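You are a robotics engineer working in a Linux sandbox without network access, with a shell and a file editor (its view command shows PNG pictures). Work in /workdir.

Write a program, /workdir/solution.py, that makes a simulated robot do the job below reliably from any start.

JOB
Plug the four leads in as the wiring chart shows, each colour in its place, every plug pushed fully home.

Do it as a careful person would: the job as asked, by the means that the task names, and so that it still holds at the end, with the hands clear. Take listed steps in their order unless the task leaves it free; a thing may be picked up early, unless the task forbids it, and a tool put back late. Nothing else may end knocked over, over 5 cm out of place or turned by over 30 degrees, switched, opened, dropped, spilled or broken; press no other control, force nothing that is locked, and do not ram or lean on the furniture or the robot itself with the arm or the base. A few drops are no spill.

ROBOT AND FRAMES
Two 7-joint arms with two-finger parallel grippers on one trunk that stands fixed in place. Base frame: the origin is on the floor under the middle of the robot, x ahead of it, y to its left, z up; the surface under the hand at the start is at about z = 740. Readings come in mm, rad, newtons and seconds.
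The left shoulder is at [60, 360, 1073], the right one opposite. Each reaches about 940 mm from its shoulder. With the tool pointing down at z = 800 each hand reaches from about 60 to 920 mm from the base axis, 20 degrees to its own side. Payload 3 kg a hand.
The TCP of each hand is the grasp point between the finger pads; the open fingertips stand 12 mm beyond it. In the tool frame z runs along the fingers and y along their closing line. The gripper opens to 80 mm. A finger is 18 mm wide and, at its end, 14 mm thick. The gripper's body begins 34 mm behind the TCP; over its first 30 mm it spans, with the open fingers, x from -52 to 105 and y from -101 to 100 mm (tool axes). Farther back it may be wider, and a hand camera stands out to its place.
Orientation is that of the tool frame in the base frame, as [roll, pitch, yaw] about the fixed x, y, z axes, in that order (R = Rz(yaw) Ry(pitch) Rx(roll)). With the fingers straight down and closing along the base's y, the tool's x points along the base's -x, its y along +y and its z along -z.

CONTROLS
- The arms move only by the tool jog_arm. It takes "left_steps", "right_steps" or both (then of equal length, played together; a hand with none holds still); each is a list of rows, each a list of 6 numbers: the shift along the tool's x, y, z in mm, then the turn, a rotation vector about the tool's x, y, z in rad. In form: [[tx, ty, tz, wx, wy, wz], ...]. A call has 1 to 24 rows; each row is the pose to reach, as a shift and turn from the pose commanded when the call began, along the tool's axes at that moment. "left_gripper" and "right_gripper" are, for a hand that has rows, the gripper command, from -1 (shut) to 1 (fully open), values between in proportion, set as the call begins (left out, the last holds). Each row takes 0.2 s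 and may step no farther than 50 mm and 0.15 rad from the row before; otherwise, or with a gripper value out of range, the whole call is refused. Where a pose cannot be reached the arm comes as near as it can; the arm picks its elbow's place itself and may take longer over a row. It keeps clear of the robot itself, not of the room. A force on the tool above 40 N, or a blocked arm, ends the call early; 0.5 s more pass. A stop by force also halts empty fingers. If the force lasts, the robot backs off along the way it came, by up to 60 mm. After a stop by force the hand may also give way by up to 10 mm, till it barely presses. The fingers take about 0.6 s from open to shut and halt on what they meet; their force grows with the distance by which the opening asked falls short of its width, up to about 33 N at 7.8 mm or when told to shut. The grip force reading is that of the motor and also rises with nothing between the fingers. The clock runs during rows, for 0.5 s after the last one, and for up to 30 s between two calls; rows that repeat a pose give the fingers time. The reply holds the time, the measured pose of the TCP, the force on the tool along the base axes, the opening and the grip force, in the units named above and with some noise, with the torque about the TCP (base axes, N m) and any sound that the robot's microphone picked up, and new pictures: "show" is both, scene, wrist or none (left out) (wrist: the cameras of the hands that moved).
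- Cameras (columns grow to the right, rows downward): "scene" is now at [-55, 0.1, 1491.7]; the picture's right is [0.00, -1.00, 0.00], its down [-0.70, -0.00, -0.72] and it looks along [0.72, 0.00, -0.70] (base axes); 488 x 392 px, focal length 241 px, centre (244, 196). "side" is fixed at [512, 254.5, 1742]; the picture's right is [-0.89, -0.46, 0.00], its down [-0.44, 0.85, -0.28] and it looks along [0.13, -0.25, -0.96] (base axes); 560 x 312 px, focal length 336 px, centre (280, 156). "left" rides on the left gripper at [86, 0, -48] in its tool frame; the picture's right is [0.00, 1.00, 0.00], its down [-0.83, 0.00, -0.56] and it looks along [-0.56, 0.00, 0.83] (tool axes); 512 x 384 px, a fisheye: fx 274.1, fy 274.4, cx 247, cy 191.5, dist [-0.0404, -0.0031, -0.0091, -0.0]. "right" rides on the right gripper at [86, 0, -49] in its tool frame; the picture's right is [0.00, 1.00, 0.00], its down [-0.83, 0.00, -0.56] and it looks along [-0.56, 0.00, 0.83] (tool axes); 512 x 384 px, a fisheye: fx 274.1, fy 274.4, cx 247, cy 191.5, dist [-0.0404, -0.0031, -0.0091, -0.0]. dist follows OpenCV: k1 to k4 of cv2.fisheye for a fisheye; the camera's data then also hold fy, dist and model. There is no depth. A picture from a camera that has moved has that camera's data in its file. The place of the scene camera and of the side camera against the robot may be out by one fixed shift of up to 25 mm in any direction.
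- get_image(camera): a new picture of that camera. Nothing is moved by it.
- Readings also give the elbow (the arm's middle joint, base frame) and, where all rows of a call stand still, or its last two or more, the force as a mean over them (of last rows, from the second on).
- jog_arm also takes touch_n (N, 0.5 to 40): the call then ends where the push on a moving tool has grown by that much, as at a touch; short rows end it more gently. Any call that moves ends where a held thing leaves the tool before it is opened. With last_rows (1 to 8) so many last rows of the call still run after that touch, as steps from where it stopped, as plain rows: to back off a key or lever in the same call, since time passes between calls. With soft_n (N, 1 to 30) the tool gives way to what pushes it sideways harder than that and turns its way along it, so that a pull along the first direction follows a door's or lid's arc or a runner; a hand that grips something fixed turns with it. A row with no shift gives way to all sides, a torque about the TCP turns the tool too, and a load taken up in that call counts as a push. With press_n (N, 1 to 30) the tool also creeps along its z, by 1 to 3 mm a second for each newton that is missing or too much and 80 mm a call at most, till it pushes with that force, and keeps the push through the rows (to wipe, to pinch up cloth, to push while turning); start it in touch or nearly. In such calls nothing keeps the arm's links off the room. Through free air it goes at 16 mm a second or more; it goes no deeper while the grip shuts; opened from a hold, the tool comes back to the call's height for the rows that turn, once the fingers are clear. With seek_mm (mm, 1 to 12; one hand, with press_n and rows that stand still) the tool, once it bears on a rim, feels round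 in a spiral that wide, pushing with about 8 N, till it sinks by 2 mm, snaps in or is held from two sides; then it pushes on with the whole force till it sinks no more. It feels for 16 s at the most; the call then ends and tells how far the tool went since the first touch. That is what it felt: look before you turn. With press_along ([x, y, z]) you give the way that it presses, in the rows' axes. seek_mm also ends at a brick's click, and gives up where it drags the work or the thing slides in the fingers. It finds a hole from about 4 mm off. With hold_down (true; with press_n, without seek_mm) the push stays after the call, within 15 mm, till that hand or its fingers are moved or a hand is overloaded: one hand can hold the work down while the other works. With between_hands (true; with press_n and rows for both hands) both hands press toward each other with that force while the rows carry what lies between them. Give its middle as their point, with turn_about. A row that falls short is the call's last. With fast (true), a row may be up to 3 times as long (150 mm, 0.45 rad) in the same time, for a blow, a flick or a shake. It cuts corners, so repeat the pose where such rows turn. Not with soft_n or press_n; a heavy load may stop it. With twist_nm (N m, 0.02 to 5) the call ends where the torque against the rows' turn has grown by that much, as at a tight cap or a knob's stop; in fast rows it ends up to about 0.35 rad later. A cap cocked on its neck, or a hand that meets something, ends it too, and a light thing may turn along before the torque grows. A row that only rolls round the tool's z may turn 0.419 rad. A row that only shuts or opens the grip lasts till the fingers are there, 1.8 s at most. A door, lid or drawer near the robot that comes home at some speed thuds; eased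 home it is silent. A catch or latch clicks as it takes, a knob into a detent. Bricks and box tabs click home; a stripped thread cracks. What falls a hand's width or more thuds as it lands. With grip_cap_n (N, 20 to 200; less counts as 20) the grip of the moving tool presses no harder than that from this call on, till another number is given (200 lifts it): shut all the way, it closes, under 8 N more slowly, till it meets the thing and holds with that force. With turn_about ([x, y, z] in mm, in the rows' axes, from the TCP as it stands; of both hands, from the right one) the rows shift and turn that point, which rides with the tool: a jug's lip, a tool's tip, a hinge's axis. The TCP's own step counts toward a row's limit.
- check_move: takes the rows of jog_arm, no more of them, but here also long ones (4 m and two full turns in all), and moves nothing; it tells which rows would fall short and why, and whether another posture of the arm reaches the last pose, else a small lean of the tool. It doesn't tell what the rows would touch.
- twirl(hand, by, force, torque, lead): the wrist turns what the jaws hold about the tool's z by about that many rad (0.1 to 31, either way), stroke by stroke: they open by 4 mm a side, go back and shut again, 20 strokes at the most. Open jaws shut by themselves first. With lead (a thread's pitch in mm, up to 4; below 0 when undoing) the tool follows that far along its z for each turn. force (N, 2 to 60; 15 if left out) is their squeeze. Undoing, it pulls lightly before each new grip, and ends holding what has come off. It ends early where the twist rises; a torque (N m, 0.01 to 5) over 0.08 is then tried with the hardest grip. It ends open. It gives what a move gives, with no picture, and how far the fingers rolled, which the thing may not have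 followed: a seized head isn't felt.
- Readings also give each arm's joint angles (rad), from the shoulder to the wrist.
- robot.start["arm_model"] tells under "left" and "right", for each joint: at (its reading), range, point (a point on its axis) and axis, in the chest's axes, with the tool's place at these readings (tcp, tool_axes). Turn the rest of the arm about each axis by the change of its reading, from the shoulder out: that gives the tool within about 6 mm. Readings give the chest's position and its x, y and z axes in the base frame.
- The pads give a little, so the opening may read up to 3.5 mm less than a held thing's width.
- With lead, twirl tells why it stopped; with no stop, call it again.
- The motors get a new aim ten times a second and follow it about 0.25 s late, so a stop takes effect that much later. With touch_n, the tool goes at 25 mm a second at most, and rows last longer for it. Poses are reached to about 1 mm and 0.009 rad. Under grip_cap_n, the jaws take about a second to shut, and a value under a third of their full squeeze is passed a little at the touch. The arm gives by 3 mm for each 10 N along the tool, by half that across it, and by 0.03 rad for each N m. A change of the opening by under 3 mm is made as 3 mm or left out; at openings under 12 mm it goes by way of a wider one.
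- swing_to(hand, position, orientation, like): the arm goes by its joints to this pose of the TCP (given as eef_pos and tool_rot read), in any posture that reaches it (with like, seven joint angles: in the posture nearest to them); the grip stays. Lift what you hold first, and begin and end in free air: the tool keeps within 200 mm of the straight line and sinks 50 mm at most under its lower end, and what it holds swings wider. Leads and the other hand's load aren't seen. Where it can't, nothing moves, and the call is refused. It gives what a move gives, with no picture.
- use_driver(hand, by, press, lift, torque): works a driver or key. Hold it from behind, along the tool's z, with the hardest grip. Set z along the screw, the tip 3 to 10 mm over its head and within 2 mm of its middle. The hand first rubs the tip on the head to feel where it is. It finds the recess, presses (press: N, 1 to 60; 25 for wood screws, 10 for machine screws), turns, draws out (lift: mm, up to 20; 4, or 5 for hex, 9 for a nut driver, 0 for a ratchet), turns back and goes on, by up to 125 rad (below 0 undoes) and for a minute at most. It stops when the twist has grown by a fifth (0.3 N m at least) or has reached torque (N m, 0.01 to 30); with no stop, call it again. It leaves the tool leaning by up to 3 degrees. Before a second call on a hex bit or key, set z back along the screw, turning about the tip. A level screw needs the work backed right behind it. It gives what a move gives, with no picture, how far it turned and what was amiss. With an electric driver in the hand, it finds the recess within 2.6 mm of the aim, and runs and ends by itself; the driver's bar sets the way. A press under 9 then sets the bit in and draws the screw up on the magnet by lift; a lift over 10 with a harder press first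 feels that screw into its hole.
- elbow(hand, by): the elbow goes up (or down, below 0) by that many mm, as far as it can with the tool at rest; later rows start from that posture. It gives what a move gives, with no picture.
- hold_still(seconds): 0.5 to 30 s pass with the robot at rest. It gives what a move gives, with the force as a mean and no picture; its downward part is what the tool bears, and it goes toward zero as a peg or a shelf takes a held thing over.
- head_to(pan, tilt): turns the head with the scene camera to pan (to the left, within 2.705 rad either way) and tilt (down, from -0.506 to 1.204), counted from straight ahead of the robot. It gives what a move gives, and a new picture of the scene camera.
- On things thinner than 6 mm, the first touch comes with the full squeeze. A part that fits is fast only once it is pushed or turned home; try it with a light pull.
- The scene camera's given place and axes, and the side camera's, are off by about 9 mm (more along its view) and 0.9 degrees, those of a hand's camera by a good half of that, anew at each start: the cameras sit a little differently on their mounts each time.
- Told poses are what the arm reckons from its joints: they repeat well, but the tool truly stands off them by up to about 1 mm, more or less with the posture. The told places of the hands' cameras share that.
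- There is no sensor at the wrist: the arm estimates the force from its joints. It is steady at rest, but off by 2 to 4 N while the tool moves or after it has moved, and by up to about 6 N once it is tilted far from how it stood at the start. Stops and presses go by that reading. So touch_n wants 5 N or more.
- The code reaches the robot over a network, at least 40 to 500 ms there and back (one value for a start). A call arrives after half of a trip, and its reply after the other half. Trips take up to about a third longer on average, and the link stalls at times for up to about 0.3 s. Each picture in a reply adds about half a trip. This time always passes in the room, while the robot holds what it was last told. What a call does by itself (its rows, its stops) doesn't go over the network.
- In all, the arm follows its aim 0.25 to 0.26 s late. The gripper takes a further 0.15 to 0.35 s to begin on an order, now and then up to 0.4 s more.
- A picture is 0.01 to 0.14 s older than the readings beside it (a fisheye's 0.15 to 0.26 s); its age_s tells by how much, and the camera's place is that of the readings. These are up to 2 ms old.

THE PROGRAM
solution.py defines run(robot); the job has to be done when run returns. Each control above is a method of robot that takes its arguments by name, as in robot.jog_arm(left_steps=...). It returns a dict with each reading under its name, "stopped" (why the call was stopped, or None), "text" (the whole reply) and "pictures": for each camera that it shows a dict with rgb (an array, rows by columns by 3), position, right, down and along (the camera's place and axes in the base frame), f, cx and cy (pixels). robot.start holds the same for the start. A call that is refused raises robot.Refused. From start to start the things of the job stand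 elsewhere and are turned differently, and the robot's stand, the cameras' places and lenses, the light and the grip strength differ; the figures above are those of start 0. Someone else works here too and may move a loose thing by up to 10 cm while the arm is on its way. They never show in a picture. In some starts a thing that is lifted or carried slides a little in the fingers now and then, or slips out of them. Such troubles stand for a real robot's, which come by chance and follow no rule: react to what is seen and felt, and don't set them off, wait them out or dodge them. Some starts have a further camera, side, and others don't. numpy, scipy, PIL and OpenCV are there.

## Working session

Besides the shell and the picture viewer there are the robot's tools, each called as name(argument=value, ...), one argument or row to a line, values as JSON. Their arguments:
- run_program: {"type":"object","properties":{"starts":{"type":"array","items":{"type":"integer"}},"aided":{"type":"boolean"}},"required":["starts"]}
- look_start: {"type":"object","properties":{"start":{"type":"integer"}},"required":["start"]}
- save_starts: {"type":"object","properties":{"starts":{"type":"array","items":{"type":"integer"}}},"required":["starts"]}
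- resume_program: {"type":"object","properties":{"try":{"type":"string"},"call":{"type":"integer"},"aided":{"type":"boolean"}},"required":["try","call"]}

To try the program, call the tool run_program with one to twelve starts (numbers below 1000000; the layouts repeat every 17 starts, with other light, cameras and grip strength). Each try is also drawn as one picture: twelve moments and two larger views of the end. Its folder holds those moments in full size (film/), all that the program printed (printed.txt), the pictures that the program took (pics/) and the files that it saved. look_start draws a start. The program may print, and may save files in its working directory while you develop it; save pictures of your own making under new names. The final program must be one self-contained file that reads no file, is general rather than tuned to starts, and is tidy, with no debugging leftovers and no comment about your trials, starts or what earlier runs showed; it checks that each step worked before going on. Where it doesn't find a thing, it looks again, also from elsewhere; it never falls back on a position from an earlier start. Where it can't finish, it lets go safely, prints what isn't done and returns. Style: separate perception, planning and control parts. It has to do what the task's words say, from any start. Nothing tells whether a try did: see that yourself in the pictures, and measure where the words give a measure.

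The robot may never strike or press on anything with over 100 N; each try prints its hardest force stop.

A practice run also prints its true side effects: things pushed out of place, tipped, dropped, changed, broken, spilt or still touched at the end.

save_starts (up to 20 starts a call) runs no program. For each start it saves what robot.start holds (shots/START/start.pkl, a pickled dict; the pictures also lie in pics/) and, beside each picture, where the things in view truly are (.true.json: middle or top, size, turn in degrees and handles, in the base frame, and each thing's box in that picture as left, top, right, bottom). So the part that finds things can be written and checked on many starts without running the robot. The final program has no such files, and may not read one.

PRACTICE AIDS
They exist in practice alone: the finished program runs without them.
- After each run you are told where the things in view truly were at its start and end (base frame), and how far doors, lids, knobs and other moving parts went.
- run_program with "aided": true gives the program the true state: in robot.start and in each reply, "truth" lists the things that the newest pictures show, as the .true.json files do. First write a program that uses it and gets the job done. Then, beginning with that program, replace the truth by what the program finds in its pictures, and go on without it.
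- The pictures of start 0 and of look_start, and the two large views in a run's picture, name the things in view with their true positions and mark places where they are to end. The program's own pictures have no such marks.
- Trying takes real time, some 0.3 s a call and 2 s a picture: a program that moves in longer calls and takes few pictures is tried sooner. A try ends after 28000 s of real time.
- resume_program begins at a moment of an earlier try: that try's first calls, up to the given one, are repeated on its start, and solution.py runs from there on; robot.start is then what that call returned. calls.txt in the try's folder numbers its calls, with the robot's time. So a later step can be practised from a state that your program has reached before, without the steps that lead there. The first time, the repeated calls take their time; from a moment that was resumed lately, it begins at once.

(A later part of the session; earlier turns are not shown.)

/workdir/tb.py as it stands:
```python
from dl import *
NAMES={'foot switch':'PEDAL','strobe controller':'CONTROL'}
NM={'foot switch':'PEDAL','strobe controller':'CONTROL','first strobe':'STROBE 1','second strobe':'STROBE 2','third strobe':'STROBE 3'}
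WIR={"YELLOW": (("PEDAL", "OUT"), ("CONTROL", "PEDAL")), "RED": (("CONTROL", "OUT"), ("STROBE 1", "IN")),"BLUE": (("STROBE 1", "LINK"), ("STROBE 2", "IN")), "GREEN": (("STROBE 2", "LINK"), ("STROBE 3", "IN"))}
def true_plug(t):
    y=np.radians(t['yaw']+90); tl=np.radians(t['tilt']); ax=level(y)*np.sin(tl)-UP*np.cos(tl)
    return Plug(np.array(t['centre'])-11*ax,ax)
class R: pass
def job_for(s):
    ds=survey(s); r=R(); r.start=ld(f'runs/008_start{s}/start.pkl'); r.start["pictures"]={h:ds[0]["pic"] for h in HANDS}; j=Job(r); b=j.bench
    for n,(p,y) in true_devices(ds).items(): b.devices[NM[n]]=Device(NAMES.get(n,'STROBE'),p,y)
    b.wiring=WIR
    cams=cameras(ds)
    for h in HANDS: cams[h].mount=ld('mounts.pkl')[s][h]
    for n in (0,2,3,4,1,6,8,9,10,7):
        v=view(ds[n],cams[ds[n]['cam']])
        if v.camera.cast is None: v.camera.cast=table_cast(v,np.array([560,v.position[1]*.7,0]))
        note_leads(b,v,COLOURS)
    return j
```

```bash
cd /workdir && cat parts/p6_scout.py parts/p7_job.py
```

```text
class Scout:
    """Takes the hand cameras around and keeps the bench up to date with what they see."""
    UNSURVEYED = [Block(np.array([950.0, 0.0, TABLE_Z]), (250.0, 600.0, 120.0)),
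                  Block(np.array([1080.0, 0.0, TABLE_Z]), (170.0, 600.0, 290.0))]
    # Views of the left hand, mirrored for the right: x, y, distance, yaw, slant, camera ahead.
    SURVEY = ((620, 300, 380, 0.0, 0.2, False), (740, 290, 320, 0.3, 0.5, False), (700, 200, 300, 0.0, 0.0, True),
              (720, 80, 300, -0.8, 0.7, False), (620, 50, 380, 0.0, 0.2, False))
    # Views of the chart: distance, how far to the left of its middle, slant.
    READING = ((460, 0, 1.0), (330, 90, 1.1), (330, -90, 1.1), (340, 110, 1.2), (340, -110, 1.2),
               (350, 0, 1.1), (290, 100, 1.0), (290, -100, 1.0))

    def __init__(self, rig, bench):
        self.rig, self.bench = rig, bench
        self.parked = set()

    def blocks(self):
        return self.bench.blocks() if self.bench.devices else self.UNSURVEYED

    def route_to(self, hand, pose):
        """The arm's best posture for this pose, as a route; or None."""
        if hand_room([pose], self.blocks(), 80.0) < 10.0:
            return None
        return min(self.rig.models[hand].routes([pose], self.blocks()), default=None,
                   key=lambda route: route.cost + 0.5 * np.linalg.norm(route.postures[0] - self.rig.posture(hand)))

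    def park(self, hand):
        if hand not in self.parked:
            self.rig.travel(self.route_to(hand, parked_pose(hand)), self.blocks())
            self.parked.add(hand)

    def begin(self, route):
        """Brings a hand to the beginning of its route, with the other one out of the way."""
        self.park(HANDS[route.hand == "left"])
        self.parked.discard(route.hand)
        self.rig.travel(route, self.blocks())

    def view_from(self, pose, hands=HANDS):
        """A picture from this pose by whichever hand gets there best, or None."""
        routes = [route for hand in hands if (route := self.route_to(hand, pose))]
        for route in sorted(routes, key=lambda route: route.cost + 3.0 * (route.hand in self.parked)):
            with suppress(Setback):
                self.begin(route)
                self.rig.grip(route.hand, 80.0)
                return self.rig.look(route.hand)
        return None

    def survey(self):
        """Finds the boxes and the leads, and reads the chart."""
        bench, wiring = self.bench, None
        for shift in ((0.0, 0.0), (50.0, 60.0), (-40.0, -40.0)):
            views = self.find_devices(*shift)
            wiring = wiring or bench.devices and self.read_chart()
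            if wiring and all(name in bench.devices for ends in wiring.values() for name, _ in ends):
                bench.wiring = wiring
                for view in sorted(views, key=lambda view: -view.axes[2, 2]):
                    self.note(view)
                return
        raise Setback("not all boxes were found" if wiring else "the chart could not be read")

    def find_devices(self, ahead, aside):
        """Looks over the table, calibrates the cameras and notes the boxes. Gives the views."""
        views, marks, self.bench.devices = [], [], {}
        for hand, (x, y, distance, yaw, slant, camera_ahead) in itertools.product(HANDS[::-1], self.SURVEY):
            target = np.array([x + ahead, SIDE[hand] * (y + aside), DECK_Z])
            view = self.view_from(viewing_pose(target, distance, SIDE[hand] * yaw, slant, camera_ahead), [hand])
            if view is not None:
                if view.camera.cast is None:
                    view.camera.cast = table_cast(view, target - 60.0 * level(0.0))
                views.append(view)
                marks += find_marks(view, np.array([770.0 + ahead, target[1], 0.0]), 640.0, BOX_YAWS)
        groups = group_marks(marks)
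        if groups:
            calibrate(groups)
        self.bench.devices = {device_name(views, device): device for device in assemble_devices(groups)}
        return views

    def read_chart(self):
        """The two sockets of each colour, as the chart behind the boxes has them; or None."""
        middle, fields = at_height(self.bench.middle() + 230.0 * level(0.0), TABLE_Z + 155.0), {}
        for distance, left, slant in self.READING:
            view = self.view_from(viewing_pose(middle - left * CHART_RIGHT, distance, 0.0, slant))
            bars = chart_bars(view, middle) if view is not None else {}
            if len(bars) == len(COLOURS):
                middle = np.mean(list(bars.values()), 0) + 25.0 * CHART_UP
                fields |= chart_fields(view, bars)
            if len(set(fields.values())) == 2 * len(COLOURS):
                return {colour: (fields[colour, -1], fields[colour, 1]) for colour in COLOURS}
        return None

    def note(self, view):
        note_leads(self.bench, view, self.bench.unfinished())

    def search(self, colour):
        """Looks for the loose plugs of a lead, first where they are likely and then all over the table."""
        bench = self.bench
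        targets = [anchor.middle - 110.0 * level(0.0) for anchor in bench.anchors(colour)]
        targets += [np.median(bench.cords[colour], 0)] if len(bench.cords[colour]) else []
        looks = list(itertools.product(targets, (0.0, 0.7, -0.7)))
        looks += [(bench.middle() + [-back, left, 0.0], 0.0) for back in (150.0, 330.0) for left in (390, 130, -130, -390)]
        for target, yaw in looks:
            view = self.view_from(viewing_pose(at_height(target, TABLE_Z), 300.0, yaw, 0.35))
            if view is not None:
                note_devices(bench, view, target, 0.0)
                self.note(view)
                if bench.loose[colour]:
                    return True
        return False

    def locate(self, name):
        """Looks for a box around the place where it was last seen."""
        for yaw, slant in ((0.0, 0.4), (0.6, 0.6), (-0.6, 0.6)):
            origin = self.bench.devices[name].origin
            view = self.view_from(viewing_pose(origin, 300.0, yaw, slant))
            if view is not None and any(socket[0] == name for socket in note_devices(self.bench, view, origin, 1.0)):
                return

    def inspect(self, colour):
        """Looks whether the plugs of a lead still stand in their sockets, and are home."""
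        bench = self.bench
        heights = {socket: [] for socket in bench.wiring[colour] if socket in bench.plugged}
        for yaw in (0.0, 0.5, -0.5):
            doubtful = [socket for socket, seen in heights.items() if min(seen, default=np.inf) > PROUD]
            if not doubtful:
                break
            middle = np.mean([bench.seated(socket).middle for socket in doubtful], 0)
            view = self.view_from(viewing_pose(middle, 240.0, yaw, 0.95))
            if view is not None:
                note_devices(bench, view, middle, 0.0)
                for socket in doubtful:
                    height = standing_height(view, colour, bench.place(socket))
                    heights[socket] += [height] if height is not None else []
        for socket, seen in heights.items():
            if not seen:
                bench.plugged.discard(socket)
                bench.proud.pop(socket, None)
            elif min(seen) > PROUD:
                bench.proud[socket] = np.median(seen)


class Handler:
    """Carries out one plan: takes the plug up and plugs it in, or lays it elsewhere."""
    PUSH = 25.0                     # N
    # Shifts of the hand for looking at a plug: toward the camera's side, sideways, up.
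    PEEKS = ((0, 0, 0), (-35, 55, 35), (45, 0, 60), (-35, -55, 35), (-70, 0, 90))

    def __init__(self, rig, scout, planner, plan):
        self.rig, self.scout, self.planner, self.bench = rig, scout, planner, planner.bench
        self.plan, self.hand, self.colour = plan, plan.hand, plan.colour
        self.hold = plan.grip.hold()
        self.snaps = rig.snaps

    def run(self):
        key = self.colour, self.plan.grip, self.hand
        self.planner.failures[key] += 1
        pose = self.aim()
        self.planner.failures[key] += 1
        try:
            self.pick(pose)
            self.carry()
            if self.plan.socket:
                self.plug_in()
            else:
                self.set_down(self.plan.poses["rest"])
                self.planner.laid.append((self.colour, self.plan.poses["rest"].position))
        except Setback:
            self.put_back()
            raise
        self.planner.failures.clear()

    def holds_plug(self):
        return 2 * BARREL_RADIUS - 3.0 < self.rig.width(self.hand) < 2 * BARREL_RADIUS + 1.5

    def socket_shift(self):
        """How far the socket has been found to lie from where it was planned."""
        planned = self.plan.grip.hold().in_base(self.plan.poses["seat"]).middle
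        return at_height(self.bench.place(self.plan.socket) - planned, 0.0)

    def sightings(self):
        """Looks at the plug from around the route's beginning, where the hand's shadow may hide
        it, until it has been seen twice. Gives pairs of the plug and the eye."""
        look, known, seen = self.plan.poses["look"], self.plan.plug, []
        for shift in self.PEEKS:
            pose = look.shifted(rotation(yaw_of(look.axes[:, 0]) * UP) @ shift)
            if len(seen) < 2 and self.planner.routes(self.hand, [look, pose]):
                if any(shift):
                    self.rig.line(self.hand, pose, step=30.0)
                view, old = self.rig.look(self.hand), self.bench.loose[self.colour]
                note_devices(self.bench, view, known.middle, 0.0)
                self.scout.note(view)
                seen += [(plug, view.position) for plug in self.bench.loose[self.colour]
                         if not any(plug is other for other in old) and plug.is_like(known)][:1]
        return seen

    def aim(self):
        """Brings the open hand over the plug, and gives the pose at which to grip it."""
        plan, loose = self.plan, self.bench.loose
        self.scout.begin(plan.route)
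        self.rig.grip(self.hand, 80.0)
        seen = self.sightings()
        plug = placed_in_height(seen) if seen else None
        loose[self.colour] = [other for other in loose[self.colour] if not other.is_like(plan.plug)] + [plug] * bool(plug)
        if plug is None:
            raise Setback(f"the {self.colour} plug has been moved")
        if plan.socket and np.linalg.norm(self.socket_shift()) > 15.0:
            raise Setback(f"{plan.socket[0]} has been moved")
        pose = plan.grip.pose(plug)
        if self.planner.hand_room([pose], None, plan.grip.opening) < -2.0:
            raise Setback(f"the {self.colour} plug lies otherwise than was thought")
        self.rig.jog(self.hand, plan.poses["look"], step=30.0)
        self.rig.grip(self.hand, plan.grip.opening)
        self.rig.jog(self.hand, pose.shifted(40.0 * UP))
        return pose

    def pick(self, pose):
        rig, hand = self.rig, self.hand
        self.touch_down(pose)
        rig.grip(hand, 0.0)
        self.bench.loose[self.colour] = []
        if not self.holds_plug():
            raise Setback(f"the fingers missed the {self.colour} plug")
        if self.plan.socket and not self.bench.anchors(self.colour):
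            gauge_camera(rig.look(hand), self.colour, self.hold)
        rig.jog(hand, self.plan.poses["lifted"])

    def touch_down(self, pose):
        """Lowers the hand to this pose, or until the fingers touch the table."""
        self.rig.jog(self.hand, pose.shifted(20.0 * UP))
        self.rig.line(self.hand, pose.shifted(-5.0 * UP), step=2.5, touch_n=6.0)

    def carry(self):
        for name, pose in self.plan.poses.items():
            if name in ("raised", "carried", "lowered", "sight", "over"):
                self.bench.cords[self.colour] = at_height(pose.position, LYING_Z)[None]
                self.rig.follow(self.plan.route, pose)
                if name == "carried":
                    self.rig.wait(1.5)          # for the hanging end to swing less
                if not self.holds_plug():
                    raise Setback(f"the {self.colour} plug has slipped from the fingers")

    def set_down(self, pose):
        self.touch_down(pose)
        self.rig.grip(self.hand, OPENING)
        self.rig.jog(self.hand, pose.shifted(50.0 * UP))
        self.bench.cords[self.colour] = at_height(pose.position, LYING_Z)[None]

    def put_back(self):
        """After a setback: lays what is still held where it came from, and withdraws."""
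        if 2.0 < self.rig.width(self.hand) < OPENING - 5.0:
            with suppress(Setback):
                self.rig.follow(self.plan.route.reversed(), self.plan.poses["above"])
                self.set_down(self.plan.poses["grip"])
                return
        self.let_go()

    def let_go(self):
        self.rig.grip(self.hand, OPENING)
        here = self.rig.pose(self.hand)
        self.rig.line(self.hand, here.shifted(-70.0 * here.axes[:, 2]))

    def look_at_socket(self, views, trust):
        """Adds a picture of the held plug. Tells whether it shows the socket's box."""
        if not self.holds_plug():
            raise Setback(f"the {self.colour} plug has slipped from the fingers")
        views.append(self.rig.look(self.hand))
        seen = note_devices(self.bench, views[-1], self.bench.place(self.plan.socket), trust)
        return any(name == self.plan.socket[0] for name, _ in seen)

    def sight(self):
        """Finds where the socket is and how the plug sits in the fingers."""
        poses, views = self.plan.poses, []
        for shift in ((0, 0, 0), (-20, 35, 15), (-20, -35, 15), (-40, 0, 50)):
            self.rig.jog(self.hand, poses["sight"].shifted(self.socket_shift() + shift))
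            if self.look_at_socket(views, 0.4):
                break
        else:
            raise Unseen(self.plan.socket[0])
        if np.linalg.norm(self.socket_shift()) > 25.0:
            raise Setback(f"{self.plan.socket[0]} has been moved")
        for name in ("nearer", "nearest"):
            self.rig.follow(self.plan.route, poses[name])
            self.look_at_socket(views, 0.25)
        hold = held_plug(views[-3:], self.colour, self.plan.grip.hold())
        if hold is None:
            raise Setback(f"the {self.colour} plug does not sit well in the fingers")
        self.hold = hold

    def depth(self):
        """How far the tip of the held plug is below the top of the boxes."""
        return DECK_Z - self.hold.in_base(self.rig.pose(self.hand)).point(PIN_END)[2]

    def enter(self, miss):
        """Brings the tip of the pin into the socket, aiming so far beyond it. Tells if it is in."""
        rig, hand, socket = self.rig, self.hand, self.plan.socket
        yaws = self.planner.plugging_yaws(socket, yaw_of(self.plan.poses["seat"].axes[:, 2]), self.hold)
        if not yaws:
            raise Setback(f"the hand has no room at {' '.join(socket)}")
        over = standing_pose(self.hold, self.bench.place(socket) + miss * level(yaws[0]), yaws[0])
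        rig.jog(hand, over.shifted(8.0 * UP))
        rig.line(hand, over.shifted(-12.0 * UP), step=2.0, touch_n=10.0)
        if self.depth() < 6.0 and not rig.press(hand, np.zeros((1, 6)), 12.0, self.hold.axis, seek_mm=7.0)["stopped"]:
            return False
        return self.depth() > 6.0

    def rock(self, angle, count, force):
        """Pushes the plug in its socket while tilting it to and fro."""
        rows = np.outer(angle * np.sin(np.linspace(0.0, 2 * np.pi, count + 1)[1:]), np.eye(6)[4])
        pivot = self.hold.point(PIN_END - self.depth() / 2)
        self.rig.press(self.hand, rows, force, self.hold.axis, turn_about=pivot.tolist())

    def push(self):
        seat = self.rig.pose(self.hand).shifted((self.depth() - PIN_DEPTH - 9.0) * UP)
        self.rig.line(self.hand, seat, step=2.0, touch_n=self.PUSH + 3.0)

    def push_home(self):
        """Pushes, and frees the plug if it binds. Tells whether it was heard to snap in."""
        self.push()
        for angle in (0.0, 0.08, 0.0, 0.12):
            if self.snapped() or self.depth() > PIN_DEPTH + 3.0:
                break
            if angle:
                self.rock(angle, 24, self.PUSH)
            else:
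                self.rig.press(self.hand, np.zeros((1, 6)), self.PUSH, self.hold.axis, seek_mm=3.0)
        if self.snapped():
            self.rock(0.02, 10, self.PUSH - 4.0)
        return self.snapped()

    def snapped(self):
        return self.rig.snaps > self.snaps

    def lift_out(self):
        """Draws the plug out of its socket. Tells whether it came without a pull."""
        free = self.rig.pose(self.hand).shifted((self.depth() + 12.0) * UP)
        self.rig.line(self.hand, self.rig.pose(self.hand))
        return not self.rig.line(self.hand, free, step=3.0, touch_n=6.0)["stopped"]

    def plug_in(self):
        socket = self.plan.socket
        for miss in (0.0, -4.0, 4.0):
            self.sight()
            if self.enter(miss) and self.push_home() or not self.lift_out():
                break
        else:
            raise Setback(f"the {self.colour} plug does not go into {' '.join(socket)}")
        if not self.snapped():
            self.push()
            self.bench.proud[socket] = max(PIN_DEPTH - self.depth(), 0.0)
        self.bench.plugged.add(socket)
        self.bench.cords[self.colour] = np.zeros((0, 3))
        self.leave()

    def leave(self):
        """Lets go of the plug in its socket, and looks whether it stands there and is home."""
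        self.let_go()
        height = standing_height(self.rig.look(self.hand), self.colour, self.bench.place(self.plan.socket))
        if height is None or height > PROUD:
            self.scout.inspect(self.colour)

    def reseat(self):
        """Takes a new grip on the plug that stands in the socket, and pushes it again."""
        self.scout.begin(self.plan.route)
        self.rig.grip(self.hand, OPENING)
        try:
            self.rig.jog(self.hand, self.plan.poses["grip"], step=8.0)
            self.rig.grip(self.hand, 0.0)
            if self.holds_plug():
                self.push()
                self.rock(0.04, 16, self.PUSH)
        finally:
            self.leave()


class Job:
    """Goes on with the best step that is open, until all plugs are in and have been looked over."""
    MOST_STEPS = 45

    def __init__(self, robot):
        self.rig = Rig(robot)
        self.bench = Bench()
        self.scout = Scout(self.rig, self.bench)
        self.planner = Planner(self.bench, self.rig.models)
        self.steps = 0
        self.missing = set()        # the colours that have been looked for in vain

    def handler(self, plan):
        return Handler(self.rig, self.scout, self.planner, plan)

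    def choose(self):
        for daring, colour in itertools.product((0.0, 0.5, 1.0), self.planner.order()):
            if not self.bench.loose[colour] and colour not in self.missing and not self.scout.search(colour):
                self.missing.add(colour)
            plan = self.planner.next_step(colour, daring)
            if plan is not None:
                return plan
        return None

    def step(self):
        if self.bench.proud:
            socket = next(iter(self.bench.proud))
            plan = self.planner.reseating(socket)
            del self.bench.proud[socket]
            if plan is not None:
                self.handler(plan).reseat()
        elif (plan := self.choose()) is not None:
            self.handler(plan).run()
        else:
            self.steps += 10
            self.planner.failures.clear()
            self.missing.clear()
            for colour in self.bench.unfinished():
                self.bench.loose[colour] = []
            raise Setback("no plug can be taken")

    def work(self):
        while (self.bench.unfinished() or self.bench.proud) and self.steps < self.MOST_STEPS:
            self.steps += 1
            try:
                self.step()
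            except Setback as setback:
                print(f"Setback: {setback}")
                if isinstance(setback, Unseen):
                    self.scout.locate(setback.name)

    def faults(self):
        bench = self.bench
        return ([f"no {colour} plug is in {' '.join(end)}" for colour in bench.wiring for end in bench.open_ends(colour)]
                + [f"the plug in {' '.join(socket)} is not fully home" for socket in bench.proud])

    def run(self):
        try:
            self.scout.survey()
            for _ in range(3):
                self.work()
                for colour in self.bench.wiring:
                    self.scout.inspect(colour)
                if not self.faults():
                    break
            faults = self.faults()
        except Setback as setback:
            faults = [f"no lead is plugged in, for {setback}"]
        for hand in HANDS:
            with suppress(Setback):
                self.scout.park(hand)
        print("Not done: " + "; ".join(faults) if faults else "All leads are plugged in as the chart shows.")


def run(robot):
    Job(robot).run()
```

```bash
cd /workdir && cat parts/p2_see.py parts/p2b_sockets.py parts/p2c_leads.py
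```

```text
# ======================================================================================
# Perception
# ======================================================================================

FINE_STEP = 0.25                    # mm to a pixel, where a part of a picture is looked at closely
FINGER_SECTIONS = (((0, 12), (14, 12), (0, -10), (16, -8)), ((2, -10), (16, -6), (12, -36), (30, -30)))
DIGIT_STROKES = {"1": (10, 24, 37, 8, 37, 92, 10, 92, 62, 92),
                 "2": (10, 26, 16, 13, 34, 8, 53, 13, 58, 30, 50, 47, 20, 72, 9, 92, 61, 92),
                 "3": (10, 24, 17, 12, 34, 8, 52, 12, 57, 28, 48, 43, 30, 48, 50, 53, 60, 70, 53, 87, 34, 92, 16, 88, 8, 75)}


class Camera:
    """A hand camera: its told pose in the tool frame, the shift and turn in its own axes that
    correct that, the hue that the table top has in its pictures, and by how much a held plug's
    pin has looked longer than it should."""

    def __init__(self, picture, tool):
        axes = np.column_stack([picture["right"], picture["down"], picture["along"]])
        self.told = Pose(tool.to_tool(picture["position"]), Rotation.from_matrix(tool.axes.T @ axes).as_matrix())
        self.mount = np.zeros(6)
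        self.cast = None
        self.pin_excess = []

    @property
    def position(self):
        return self.told.to_base(self.mount[:3])

    @property
    def axes(self):
        return self.told.axes @ cv2.Rodrigues(self.mount[3:])[0]


class View:
    """A picture of a hand camera (a fisheye), with the hand's pose and opening."""

    def __init__(self, picture, camera, tool, opening):
        self.rgb = picture["rgb"]
        self.camera, self.tool, self.opening = camera, tool, opening
        self.focal = np.array([picture["f"], picture["fy"]])
        self.centre = np.array([picture["cx"], picture["cy"]])
        self.lens = np.r_[np.asarray(picture["dist"], float)[::-1], 1.0]

    @property
    def position(self):
        return self.tool.to_base(self.camera.position)

    @property
    def axes(self):
        return self.tool.axes @ self.camera.axes

    def project(self, points):
        local = (np.asarray(points) - self.position) @ self.axes
        radius = np.hypot(local[..., 0], local[..., 1]) + 1e-9
        angle = np.arctan2(radius, local[..., 2])
        held = np.minimum(angle, 1.3)
        bent = angle * np.polyval(self.lens, held ** 2)
        return local[..., :2] * (bent / radius)[..., None] * self.focal + self.centre

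    def rays(self, pixels):
        local = (np.asarray(pixels) - self.centre) / self.focal
        bent = np.linalg.norm(local, axis=-1, keepdims=True) + 1e-9
        angle = bent
        for _ in range(10):
            angle = bent / np.polyval(self.lens, np.minimum(angle, 1.3) ** 2)
        return np.concatenate([local * np.sin(angle) / bent, np.cos(angle)], -1) @ self.axes.T

    def on_level(self, pixels, z):
        """Where the pixels' rays meet the horizontal plane at this height."""
        rays = self.rays(pixels)
        return self.position + rays * ((z - self.position[2]) / np.minimum(rays[..., 2:], -1e-3))

    def sample(self, image, points):
        """The image, which has this picture's layout, at a grid of points in the room."""
        pixels = self.project(points).astype(np.float32)
        return cv2.remap(image, pixels[..., 0], pixels[..., 1], cv2.INTER_LINEAR)

    @cached_property
    def grey(self):
        """The logarithm of the brightness, in which shadows keep their contrast."""
        return np.log(self.rgb.mean(2, dtype=np.float32) + 12.0)

    @cached_property
    def clear(self):
        """1 where the picture shows the room, 0 where it shows the hand."""
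        hand = np.zeros(self.rgb.shape[:2], np.uint8)
        edge = self.project(self.tool.to_base([(20, y, -27) for y in range(-130, 131, 10)]))
        cv2.fillPoly(hand, [np.vstack([edge, [(999, 999), (-999, 999)]]).astype(np.int32)], 1)
        for side, section in itertools.product((-1, 1), FINGER_SECTIONS):
            corners = [(x, side * (self.opening / 2 + y), z) for x in (-10, 10) for y, z in section]
            pixels = self.project(self.tool.to_base(corners)).astype(np.int32)
            cv2.fillConvexPoly(hand, cv2.convexHull(pixels), 1)
        return 1.0 - cv2.dilate(hand, np.ones((17, 17), np.uint8)).astype(np.float32)


def plane_grid(middle, up, right, height, width, step):
    """Points in rows and columns, as a picture of this plane would have them."""
    rows = np.arange(-round(height / 2 / step), round(height / 2 / step) + 1) * step
    columns = np.arange(-round(width / 2 / step), round(width / 2 / step) + 1) * step
    return middle - rows[:, None, None] * up + columns[None, :, None] * right


def level_grid(middle, yaw, height, width, step):
    return plane_grid(middle, level(yaw), level(yaw - np.pi / 2), height, width, step)


def blurred(image, sigma):
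    return cv2.GaussianBlur(image, (0, 0), sigma)


def disc(size):
    return cv2.getStructuringElement(cv2.MORPH_ELLIPSE, (size, size))


def likeness(image, pattern):
    """The normalised correlation with the pattern, at each place of the pattern's middle."""
    rows, columns = (size // 2 for size in pattern.shape)
    scores = np.nan_to_num(cv2.matchTemplate(image, pattern, cv2.TM_CCOEFF_NORMED))
    return np.pad(scores, ((rows, rows), (columns, columns)))


@cache
def lettering(text, height, width):
    """Bold white capitals, or a digit, that fill a picture of this size."""
    sheet = np.zeros((200, 130 * len(text)), np.uint8)
    left = 20
    for letter in text:
        if letter in DIGIT_STROKES:
            cv2.polylines(sheet, [np.reshape(DIGIT_STROKES[letter], (-1, 2)) + (left, 50)], False, 255, 17, cv2.LINE_AA)
        else:
            cv2.putText(sheet, letter, (left, 150), cv2.FONT_HERSHEY_SIMPLEX, 4.0, 255, 19, cv2.LINE_AA)
        left += cv2.getTextSize(letter, cv2.FONT_HERSHEY_SIMPLEX, 4.0, 1)[0][0] + 6
    x, y, w, h = cv2.boundingRect(sheet)
    return cv2.resize(sheet[y:y + h, x:x + w], (width, height), interpolation=cv2.INTER_AREA) / np.float32(255)


# ---- Sockets and boxes

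LABEL_SIZES = {"IN": (11.5, 16.0), "LINK": (11.5, 36.5), "OUT": (11.3, 32.0), "PEDAL": (9.7, 44.5)}
BOX_YAWS = np.radians(np.arange(-42, 43, 7))
LABEL_OFFSET = 18.5                 # a label's middle lies so far in front of its socket
MARK_OFFSET = 8.0                   # and the middle of the pattern of both so far


@dataclass
class Mark:
    """A socket, with its label, as one picture shows it."""
    label: str
    view: View
    pixel: np.ndarray
    yaw: float
    score: float

    @property
    def place(self):
        return self.view.on_level(self.pixel, DECK_Z)


def ring_pattern(grid, ring):
    radius = np.linalg.norm(grid, axis=-1)
    return np.interp(radius, [3.0, 4.0, 5.2, 5.8, 8.2, 8.8], [-0.9, -0.3, 0.2 * ring, ring, ring, 0.0]).astype(np.float32)


def detail(image, step):
    """The image without its noise and without its shadows' slow changes."""
    return blurred(image, 0.7 / step) - blurred(image, 5.0 / step)


@cache
def mark_pattern(label, step):
    fine = step / 5
    grid = level_grid(-MARK_OFFSET * level(0.0), 0.0, 60.0, 70.0, fine)
    pattern = ring_pattern(grid, 0.15 if label == "PEDAL" else 0.6)
    height, width = (round(size / fine) for size in LABEL_SIZES[label])
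    top = (len(pattern) - height) // 2 + round((LABEL_OFFSET - MARK_OFFSET) / fine)
    left = (pattern.shape[1] - width) // 2
    pattern[top:top + height, left:left + width] = lettering(label, height, width)
    pattern = detail(blurred(pattern, 0.8 / fine), fine)
    rows, columns = (size // 2 + 5 * np.arange(-round(half / step), round(half / step) + 1)
                     for size, half in zip(pattern.shape, (20.0, 26.0)))
    return pattern[np.ix_(rows, columns)]


def centre_ring(view, place):
    """The pixel of the middle of the socket near this place."""
    step = 0.25
    grid = level_grid(place, 0.0, 27.0, 27.0, step)
    image = view.sample(view.grey, grid)
    offsets = level_grid(np.zeros(3), 0.0, 20.0, 20.0, step)
    patterns = [blurred(ring_pattern(offsets, ring), 0.9 / step) for ring in (0.1, 0.7)]
    scores = max((likeness(image - blurred(image, 8.0 / step), pattern) for pattern in patterns), key=np.max)
    return view.project(grid[np.unravel_index(scores.argmax(), scores.shape)]), scores.max()


def find_marks(view, middle, size, yaws, least=0.69):
    """The sockets that the picture shows within a square of this size."""
    step = 1.25
    found = []
    for yaw in yaws:
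        grid = level_grid(at_height(middle, DECK_Z), yaw, size, size, step)
        image = detail(view.sample(view.grey, grid), step)
        shown = cv2.blur(view.sample(view.clear, grid), (33, 33)) > 0.9
        for label in LABEL_SIZES:
            scores = likeness(image, mark_pattern(label, step)) * shown
            peaks = (scores > least) & (scores == cv2.dilate(scores, np.ones((9, 9), np.uint8)))
            found += [(score, label, yaw, place + MARK_OFFSET * level(yaw))
                      for score, place in zip(scores[peaks], grid[peaks])]
    marks = []
    for score, label, yaw, place in sorted(found, key=lambda hit: -hit[0]):
        if all(flat_distance(place, mark.place) > 40.0 for mark in marks):
            marks.append(Mark(label, view, centre_ring(view, place)[0], yaw, score))
    return marks


def group_marks(marks):
    """The marks that show one and the same socket, socket by socket."""
    groups = []
    for mark in sorted(marks, key=lambda mark: -mark.score):
        same = [group for group in groups if flat_distance(group[0].place, mark.place) < 45.0]
        if not same:
            groups.append([mark])
        elif same[0][0].label == mark.label:
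            same[0].append(mark)
    return groups


def calibrate(groups):
    """Corrects the cameras' mounts so that all pictures agree on where the sockets are."""
    cameras = list({id(mark.view.camera): mark.view.camera for group in groups for mark in group}.values())
    spread = np.array([4.0, 4.0, 8.0, 0.008, 0.008, 0.008])
    count = 6 * len(cameras)

    def misfit(unknowns):
        for camera, mount in zip(cameras, unknowns[:count].reshape(-1, 6)):
            camera.mount = mount * spread
        errors = [mark.view.project(at_height(place, DECK_Z)) - mark.pixel
                  for group, place in zip(groups, unknowns[count:].reshape(-1, 2)) for mark in group]
        return np.r_[2.0 * np.ravel(errors), unknowns[:count]]

    unknowns = np.r_[np.zeros(count), np.ravel([group[0].place[:2] for group in groups])]
    for loss in ("linear", "soft_l1"):
        unknowns = least_squares(misfit, unknowns, loss=loss, f_scale=2.0).x
    misfit(unknowns)


def assemble_devices(groups):
    """The boxes that these sockets make up."""
    sockets = [(group[0].label, np.median([mark.place for mark in group], 0),
                np.mean([mark.yaw for mark in group])) for group in groups]
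    devices, spare = [], set(range(len(sockets)))
    for (i, (first, left, yaw)), (j, (second, right, _)) in itertools.permutations(enumerate(sockets), 2):
        for name, kind in KINDS.items():
            beside = flat_distance(left + SOCKET_PITCH * level(yaw - np.pi / 2), right) < 20.0
            if kind.labels == (first, second) and beside:
                devices.append(Device(name, (left + right) / 2, yaw_of(left - right) - np.pi / 2))
                spare -= {i, j}
    lone = [i for i in spare if (sockets[i][0],) == KINDS["PEDAL"].labels]
    if len(lone) == 1 and any(device.kind == "CONTROL" for device in devices):
        devices.append(Device("PEDAL", *sockets[lone[0]][1:]))
    return devices


def note_devices(bench, view, middle, trust):
    """Brings the boxes around this point up to date with the picture. Gives the sockets that
    it shows. A box that has stayed is only drawn toward its sighting, by the share trust."""
    sightings = {}
    for mark in find_marks(view, middle, 380.0, BOX_YAWS):
        alike = [(name, mark.label) for name, device in bench.devices.items() if mark.label in KINDS[device.kind].labels]
        socket = min(alike, key=lambda socket: flat_distance(bench.place(socket), mark.place))
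        blur = 15.0 if socket in bench.plugged else 0.0     # a plug hides the socket's ring
        steep = unit(view.position - mark.place)[2] > 0.3
        if steep and blur <= flat_distance(bench.place(socket), mark.place) < 125.0:
            sightings.setdefault(socket, mark)
    for name, device in bench.devices.items():
        marks = [sightings[name, label] for label in KINDS[device.kind].labels if (name, label) in sightings]
        shifts = [mark.place - device.socket(mark.label) for mark in marks]
        if marks and min(np.linalg.norm(shifts, axis=1)) > 8.0:
            if len(marks) == 2:
                device.yaw = yaw_of(marks[0].place - marks[1].place) - np.pi / 2
            elif abs(marks[0].yaw - device.yaw) > 0.15:
                device.yaw = marks[0].yaw
            device.origin = device.origin + marks[0].place - device.socket(marks[0].label)
        elif marks:
            device.origin = device.origin + trust * min(shifts, key=np.linalg.norm)
    return sightings


# ---- Leads

# The colours as (log red/green, log blue/green), less those of the table top.
COLOURS = {"YELLOW": (0.22, -1.05), "RED": (1.15, -0.15), "BLUE": (-0.38, 0.55), "GREEN": (-0.8, -0.7)}
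LYING_Z = TABLE_Z + BARREL_RADIUS


def chroma(view):
    logs = np.log(blurred(view.rgb.astype(np.float32), 0.8) + 14.0)
    return logs[..., ::2] - logs[..., 1:2]


def table_cast(view, middle):
    """The hue of the table top around this point, as this camera sees it."""
    grid = level_grid(at_height(middle, TABLE_Z), 0.0, 300.0, 300.0, 4.0)
    return np.median(view.sample(chroma(view), grid)[view.sample(view.clear, grid) > 0.5], 0)


def tint(view, colour):
    """How much of the colour each pixel has: about 1 on a thing of that colour."""
    hue, wanted = chroma(view) - view.camera.cast, np.array(COLOURS[colour], np.float32)
    along, across = hue @ wanted, hue @ np.array([-wanted[1], wanted[0]])
    return np.clip((along - np.abs(across)) / (wanted @ wanted), 0.0, 1.0)


def table_mask(view, blocks):
    """1 where the picture shows what lies on the table, 0 on the hand and the blocks."""
    mask = view.clear.copy()
    shares = np.array(list(itertools.product((-1, -0.5, 0, 0.5, 1), repeat=3)))
    for block in blocks:
        points = block.middle + (shares * (np.array(block.half) + 3.0)) @ rotation(UP * block.yaw).T
        points = points[(unit(points - view.position) @ view.axes[:, 2] > 0.0) & (points[:, 2] > TABLE_Z - 5)]
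        if len(points):
            cv2.fillConvexPoly(mask, cv2.convexHull(view.project(points).astype(np.int32)), 0)
    return mask


def lying_plug(view, shade, place):
    """The plug whose barrel lies near this place, and how sure it is which end is its pin."""
    step = 0.5
    for _ in range(3):
        grid = level_grid(place, 0.0, 64.0, 64.0, step)
        patch = blurred(view.sample(shade, grid), 0.7 / step)
        patch = cv2.morphologyEx(patch, cv2.MORPH_CLOSE, disc(11))      # over the shine
        solid = (patch > 0.5 * np.median(patch[56:73, 56:73])).astype(np.uint8)
        solid = cv2.morphologyEx(solid, cv2.MORPH_OPEN, disc(19))
        parts = cv2.connectedComponents(solid)[1]
        if not parts[64, 64]:
            return None, 0.0
        points = grid[parts == parts[64, 64]]
        place = points.mean(0)
    spread, axes = np.linalg.eigh(np.cov(points[:, :2].T))
    width, length = np.sqrt(12 * spread)
    if not (9.0 < width < 22.0 and 20.0 < length < 42.0):
        return None, 0.0
    plugs = [Plug(place, sign * np.r_[axes[:, 1], 0.0]) for sign in (1, -1)]
    votes = [pin_evidence(view, shade, plug) for plug in plugs]
    return plugs[int(np.argmax(votes))], abs(votes[0] - votes[1])


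def pin_evidence(view, shade, plug):
    """Large if the cord leaves the plug behind its black boot and the pin stands out ahead."""
    def strip(image, start, end, half):
        middle = plug.point((start + end) / 2)
        return view.sample(image, level_grid(middle, yaw_of(plug.axis), end - start, 2 * half, 1.0))
    cord = strip(shade, -46.0, -32.0, 9.0).max(1).mean() / strip(shade, -10.0, 10.0, 3.0).mean()
    boot = strip(view.grey, -25.0, -19.0, 4.0).min(1).mean()
    return min(cord, 0.7) - 0.5 * boot


def note_leads(bench, view, colours):
    """Puts what the picture shows of these leads in the place of what was known of that part
    of the table."""
    step, reach = 2.0, 500.0
    mask = table_mask(view, bench.blocks())
    inner = cv2.erode(view.clear, disc(17), borderValue=0) * mask
    grid = level_grid(at_height(view.position, LYING_Z), 0.0, 800.0, 800.0, step)

    def shown(points, image):
        seen = view.sample(image, points) > 0.5
        return seen & (np.linalg.norm(points - view.position, axis=-1) < reach)

    def whole(plug):
        return shown(np.array([[plug.point(-20.0), plug.point(17.0)]]), inner).all()

    for colour in colours:
        shade = tint(view, colour)
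        top = view.sample(shade * mask, grid) * shown(grid, mask)
        thick = blurred(top, 5.0 / step)
        peaks = (thick > 0.47) & (thick == cv2.dilate(thick, np.ones((11, 11), np.uint8)))
        fits = [lying_plug(view, shade, place) for place in grid[peaks][np.argsort(-thick[peaks])]]
        fresh = [plug for plug, sureness in fits if sureness > 0.15 and whole(plug)]
        plugs = []
        for plug in fresh + [plug for plug in bench.loose.get(colour, []) if not whole(plug)]:
            if all(flat_distance(plug.middle, other.middle) > 12.0 for other in plugs):
                plugs.append(plug)
        bench.loose[colour] = plugs[:2]
        points = grid[(top > 0.2) & (top > blurred(top, 6.0 / step) + 0.1)]
        old = bench.cords.get(colour, points[:0])
        bench.cords[colour] = np.vstack([points, old[~shown(old[None], mask)[0]] if len(old) else old])


def placed_in_height(sightings):
    """The plug that has been seen, as if it lay flat, in pairs of a plug and an eye; or None if
    these disagree. Its cord may hold it off the table."""
    (first, _), (last, _) = sightings[0], sightings[-1]
    slopes = [(plug.middle - eye) / (LYING_Z - eye[2]) for plug, eye in (sightings[0], sightings[-1])]
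    parting = slopes[0] - slopes[1]
    rise = max((last.middle - first.middle) @ parting / (parting @ parting + 0.003), 0.0)
    middle = first.middle + rise * slopes[0]
    return Plug(middle, first.axis) if rise < 30.0 and flat_distance(middle, last.middle + rise * slopes[1]) < 6.0 else None
```

```bash
cd /workdir && cat drv.py lg.py dg.py rb.py; python3 lg.py 023_start11 205 240 -q
```

```text
"""aided driver: the real program with diagnostics from the truth"""
import sys,time
sys.path.insert(0,'/workdir')
import sol
from sol import *
from dev import Logged
from tb import NM,NAMES,WIR,true_plug
L=None
import builtins
def print(*a,**k):
    with open('diag.txt','a') as f: builtins.print(*a,**k,file=f)
def both(*a): print(*a); builtins.print(*a)
sol.print=both
def plugs(c): return [t for t in L.truth or [] if t['name']==c.lower()+' plug']
def near(c,p):
    T=plugs(c)
    return min(T,key=lambda t:np.linalg.norm(t['centre']-p)) if T else None
def true_socket(sock):
    for t in L.truth or []:
        if NM.get(t['name'])==sock[0]:
            y=np.radians(t['yaw']+90); return Device(NAMES.get(t['name'],'STROBE'),at_height(np.array(t['centre'])-42.5*level(y),784),y).socket(sock[1])
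def tag(): return f'[c{L.n} d{L.npic-1}]'
def r1(v): return np.round(v,1)
H=sol.Handler
class DevHandler(H):
    def aim(s):
        p=s.plan; ref=s.bench.anchors(s.colour)
        print(tag(),s.colour,'lean %.2f skew %.2f'%(p.grip.lean,p.grip.skew),p.socket or ('move',p.grip.camera_ahead,(p.poses['rest'].position-(ref[0].middle if ref else 0))[:2].round()),p.hand,'cost %.1f'%p.route.cost,'yaw %.2f'%yaw_of(list(p.poses.values())[-1].axes[:,2]),'daring',s.planner.daring,'t',L.last['time'])
        G=H.aim(s); p=s.plan.plug; g=G.position; ax=level(yaw_of(G.axes[:,1]*(1 if p.axis@np.cross(G.axes[:,1],UP)>0 else -1))-np.pi/2-s.plan.grip.skew); p=Plug(at_height(g-GRIP_PLACE*s.plan.grip.lean/LEAN*ax,747 if g[2]<755 else g[2]),ax); t=near(s.colour,p.middle)
        if t:
            q=true_plug(t); d=np.array(t['centre'])-p.point(11)
            print('   aim',tag(),'err along %.1f across %.1f up %.1f yaw %.0f tilt %d'%(d@p.axis,d@np.cross(UP,p.axis),d[2],np.degrees(wrap(2*(yaw_of(q.axis)-yaw_of(p.axis)))/2),t['tilt']),*(['rel',(p.middle-ref[0].middle)[:2].round(),'dir %.0f'%np.degrees(yaw_of(p.axis))] if ref else []))
        return G
    def sight(s):
        try: H.sight(s)
        finally:
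            if L.truth:
                t=near(s.colour,s.rig.pose(s.hand).position); pose=s.rig.pose(s.hand); ts=true_socket(s.plan.socket)
                if s.hold is not None and t:
                    print('   sight',tag(),'theta %.1f'%np.degrees(np.arctan2(s.hold.axis[0],s.hold.axis[2])),'true tilt',t['tilt'],'centre err',r1(pose.to_tool(t['centre'])-s.hold.point(11)),'socket err',None if ts is None else r1((s.bench.place(s.plan.socket)-ts)[:2]),'w',s.rig.width(s.hand))
    def push_home(s):
        n=L.n; d=s.depth(); r=H.push_home(s)
        print('   push',tag(),'from %.1f'%d,'to %.1f'%s.depth(),'calls',L.n-n,r,s.rig.force(s.hand)); return r
    def enter(s,miss):
        n=L.n; r=H.enter(s,miss)
        if L.n-n>2 or not r: print('   enter calls',L.n-n,r,'depth %.1f'%s.depth())
        return r
    def plug_in(s):
        H.plug_in(s); t=near(s.colour,s.bench.place(s.plan.socket))
        if t: print('   end',tag(),t['centre'],t['tilt'])
sol.Handler=DevHandler
S=sol.Scout
class DevScout(S):
    def survey(s):
        S.survey(s); print(tag(),'wiring ok',s.bench.wiring==WIR,sorted(s.bench.devices,key=lambda n:-s.bench.devices[n].origin[1])==['PEDAL','CONTROL','STROBE 1','STROBE 2','STROBE 3']); import pickle; pickle.dump({h:c.mount for h,c in s.rig.cameras.items()},open('mounts.pkl','wb'))
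sol.Scout=DevScout
SH=sol.standing_height; HS=[]
def sh(v,c,p):
    r=SH(v,c,p); HS.append(None if r is None else round(float(r),1)); return r
sol.standing_height=sh
class DevJob(sol.Job):
    def step(s):
        try: sol.Job.step(s)
        except Setback as e:
            s.fails=getattr(s,'fails',0)+(3 if 'no plug' in str(e) else 1)
            if s.fails>9: raise Stop(str(e))
            print(tag(),end=' '); raise
class Stop(Exception): pass
def run(robot):
    global L
    L=Logged(robot); j=DevJob(L)
    try: j.run()
    except Stop as e: both('STOP',e)
    print('heights',HS)
    both('DONE',len(j.bench.plugged),'t',L.last['time'],'calls',L.n,'pics',L.npic)
    L.get_image(camera='scene')
import sys,re
d,a=sys.argv[1],int(sys.argv[2]); b=int(sys.argv[3]) if len(sys.argv)>3 else 9999
for l in open(f'runs/{d}/log.txt'):
    m=re.match(r'\d+',l)
    if m and a<=int(m[0])<=b:
        if '-q' not in sys.argv: l=re.sub(r' q=\[.*?\]','',l)
        print(l.rstrip().replace('jog_arm','jog').replace('get_image','img')[:230])
import sys,re
for r in sys.argv[1:]:
    print('==',r)
    for l in open(f'runs/{r}/diag.txt'):
        l=l.rstrip()
        if l.startswith('   end') and re.search(r'792.0\] [012]$',l): continue
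        if l.startswith('   push') and 'calls 2 True' in l: continue
        if l.startswith('   enter calls 3 True'): continue
        m=re.match(r'   sight.*theta (\S+) true tilt (\d+) centre err \[(.*?)\] socket err \[(.*?)\]',l)
        if m and abs(abs(float(m[1])-45)-int(m[2]))<3 and max(abs(float(x)) for x in (m[3]+' '+m[4]).split())<2.6: continue
        m=re.match(r'   aim.*along (\S+) across (\S+) up (\S+) yaw (\S+) tilt (\d+)(.*)',l)
        if m and max(abs(float(m[i])) for i in (1,2,3))<3.1 and abs(float(m[4]))<8:
            if m[6]: print('       ',m[6])
            continue
        print(l.replace('daring 0.0 ','').replace("'",'').replace('array','')[:170])
"""bench from a run's truth"""
from tb import *
def job_at(run,n):
    ds=[ld(f'runs/{run}/d{i}.pkl') for i in range(n+1)]
    r=R(); r.start=ld(f'runs/{run}/start.pkl')
    r.start.setdefault('pictures',{h:ds[0]['pic'] for h in HANDS})
    j=Job(r); b=j.bench
    for nme,(p,y) in true_devices(ds).items(): b.devices[NM[nme]]=Device(NAMES.get(nme,'STROBE'),p,y)
    b.wiring=WIR
    for c in WIR: b.loose[c]=[]; b.cords[c]=np.zeros((0,3))
    return j,ds
import json
def job_shot(s):
    r=R(); r.start=ld(f'shots/{s}/start.pkl'); j=Job(r); b=j.bench
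    T=[]
    for f in glob.glob(f'shots/{s}/pics/*.true.json'):
        d=json.load(open(f)); T+=d if isinstance(d,list) else d['things']
    for n,(p,y) in true_devices([{'truth':T}]).items(): b.devices[NM[n]]=Device(NAMES.get(n,'STROBE'),p,y)
    b.wiring=WIR
    for c in WIR: b.loose[c]=[]; b.cords[c]=np.zeros((0,3))
    return j,T
205 jog l t=349.3 p=[666.7, 54.1, 854.6] F=[1.1, 0.7, -1.4] w=13.1 q=[ 0.43  1.04 -0.04  0.97  0.21  1.63  0.32]
206 swing_to l t=351.1 p=[692.3, 32.0, 888.1] F=[1.8, 1.6, -0.9] w=13.1 q=[ 0.58  0.76 -0.15  1.41  0.15  1.07  0.36] dq=0.00
207 swing_to l t=352.4 p=[705.7, 21.6, 905.0] F=[2.3, 1.3, 0.2] w=13.1 q=[ 0.66  0.69 -0.2   1.54  0.08  0.81  0.44] dq=0.01
208 swing_to l t=354.1 p=[731.1, 0.1, 910.3] F=[1.3, 1.5, -0.1] w=13.1 q=[ 0.88  0.72 -0.43  1.7  -0.13  0.3   0.72] dq=0.01
209 swing_to l t=355.4 p=[744.4, -10.5, 914.2] F=[3.7, 2.3, -1.0] w=13.1 q=[ 1.07  0.84 -0.67  1.71 -0.19  0.08  0.93] dq=0.01
210 jog l t=356.3 p=[744.2, -10.4, 913.9] F=[3.9, 2.3, -1.1] w=13.1 q=[ 1.07  0.84 -0.67  1.71 -0.19  0.08  0.93]
211 img left d42
212 swing_to l t=357.7 p=[751.9, -10.4, 894.8] F=[0.9, 0.9, -0.1] w=13.1 q=[ 1.04  0.9  -0.65  1.67 -0.18  0.07  0.93] dq=0.01
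213 img left d43
214 swing_to l t=359.2 p=[760.1, -10.4, 873.9] F=[2.5, 2.2, 0.2] w=13.1 q=[ 1.01  0.95 -0.64  1.62 -0.17  0.06  0.93] dq=0.01
215 img left d44
216 jog l t=361.3 p=[799.3, -10.5, 845.3] F=[3.9, 2.8, 0.1] w=13.1 q=[ 1.14  1.35 -0.96  1.46 -0.02 -0.14  1.17]
217 jog l t=364.0 p=[799.6, -10.1, 825.9] F=[2.1, 1.7, 2.5] w=13.1 q=[ 1.14  1.4  -0.97  1.43  0.01 -0.14  1.19]  {'touch_n': 10.0}
218 jog l t=367.4 p=[799.5, -9.7, 806.2] F=[-0.4, 5.9, 16.8] w=13.1 q=[ 1.13  1.46 -0.98  1.39  0.04 -0.14  1.21]  {'touch_n': 28.0} ['heard: snap']
219 jog l t=370.1 p=[799.6, -9.5, 806.1] F=[0.7, 5.1, 19.3] w=13.1 q=[ 1.14  1.47 -0.99  1.39  0.05 -0.14  1.22]  {'press_n': 21.0}
220 jog l t=372.3 p=[799.5, -9.4, 806.0] F=[3.2, 1.0, 0.5] w=30.2 q=[ 1.14  1.47 -1.    1.39  0.05 -0.14  1.22]  {'left_gripper': -0.25}
221 jog l t=373.8 p=[738.4, -9.7, 838.0] F=[3.2, 0.3, -0.9] w=30.2 q=[ 1.33  1.32 -1.01  1.72  0.05 -0.23  1.19]
222 img left d45
223 jog l t=405.9 p=[710.1, -11.1, 936.7] F=[1.5, 0.7, 1.8] w=30.2 q=[ 1.45  1.05 -1.06  1.91 -0.02 -0.18  1.07]
224 jog l t=437.8 p=[683.6, -12.3, 1036.0] F=[3.4, 3.1, -1.4] w=30.2 q=[ 1.6   0.81 -1.18  2.01 -0.07 -0.05  0.95]
225 jog l t=438.7 p=[680.1, -11.3, 1037.5] F=[2.4, 1.4, 0.3] w=30.2 q=[ 1.63  0.83 -1.21  2.03 -0.06 -0.07  0.97]
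226 swing_to l t=440.8 p=[653.8, 144.7, 769.2] F=[1.9, 0.9, 4.5] w=30.1 q=[ 1.05  0.86 -0.65  1.99 -0.21  0.29  0.67] dq=0.69  ['stopped (left hand): the force on the tool passed its limit at 84 N (the readings are from after the 
227 jog l t=472.7 p=[623.9, 144.0, 868.5] F=[2.7, 0.2, 0.7] w=27.2 q=[ 1.23  0.59 -0.81  2.15 -0.29  0.41  0.66]
228 swing_to l t=475.0 p=[571.5, 186.6, 762.1] F=[0.4, 3.9, 0.9] w=26.9 q=[ 0.47  0.65 -0.07  1.98 -0.38  0.85  0.21] dq=0.39  ['stopped (left hand): the force on the tool passed its limit at 47 N (the readings are from after the 
229 swing_to l t=506.4 p=[541.4, 186.0, 862.6] F=[2.5, 0.0, 1.6] w=24.0 q=[ 0.49  0.37 -0.05  2.12 -0.37  0.99  0.18] dq=0.00
230 swing_to l t=508.7 p=[440.1, 237.7, 791.1] F=[2.5, 0.4, -0.5] w=24.0 q=[-0.39  0.71  0.75  2.12 -0.54  1.37 -0.27] dq=0.02
231 swing_to l t=511.0 p=[482.4, 339.5, 962.5] F=[1.2, -1.4, 0.8] w=24.0 q=[-1.3   1.02  1.57  2.11 -0.71  1.75 -0.72] dq=0.05
232 swing_to l t=513.8 p=[309.7, 639.9, 1229.8] F=[2.4, 0.3, 0.1] w=24.0 q=[-2.44  1.22  2.36  2.13 -0.79  1.96 -1.3 ] dq=0.24
233 swing_to l t=515.0 p=[340.5, 640.0, 1130.2] F=[2.4, 1.4, 1.8] w=24.0 q=[-2.32  1.43  2.2   2.31 -1.01  1.91 -1.16] dq=0.10
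234 swing_to r t=517.4 p=[518.4, -387.0, 1066.5] F=[-0.8, 0.2, -0.5] w=30.2 q=[-1.84  1.25  1.82  2.32 -0.58  1.2  -0.18] dq=0.01
235 swing_to r t=519.5 p=[605.4, -228.1, 975.4] F=[1.0, 1.0, 1.2] w=30.2 q=[-1.35  1.06  1.43  2.33 -0.1   0.49  0.77] dq=0.02
236 swing_to r t=521.8 p=[643.2, -232.3, 847.6] F=[1.2, 1.5, 1.2] w=30.2 q=[-0.87  0.89  1.08  2.33  0.44 -0.23  1.65] dq=0.13
237 jog r t=523.3 p=[643.2, -232.5, 847.6] F=[0.6, 1.7, 1.0] w=79.5 q=[-0.87  0.89  1.07  2.33  0.44 -0.23  1.65]  {'right_gripper': 1.0}
238 img right d46
239 jog r t=525.2 p=[578.7, -222.6, 882.1] F=[0.9, 1.1, -1.4] w=79.5 q=[-1.04  0.81  1.26  2.56  0.48 -0.32  1.69]
240 img right d47
```

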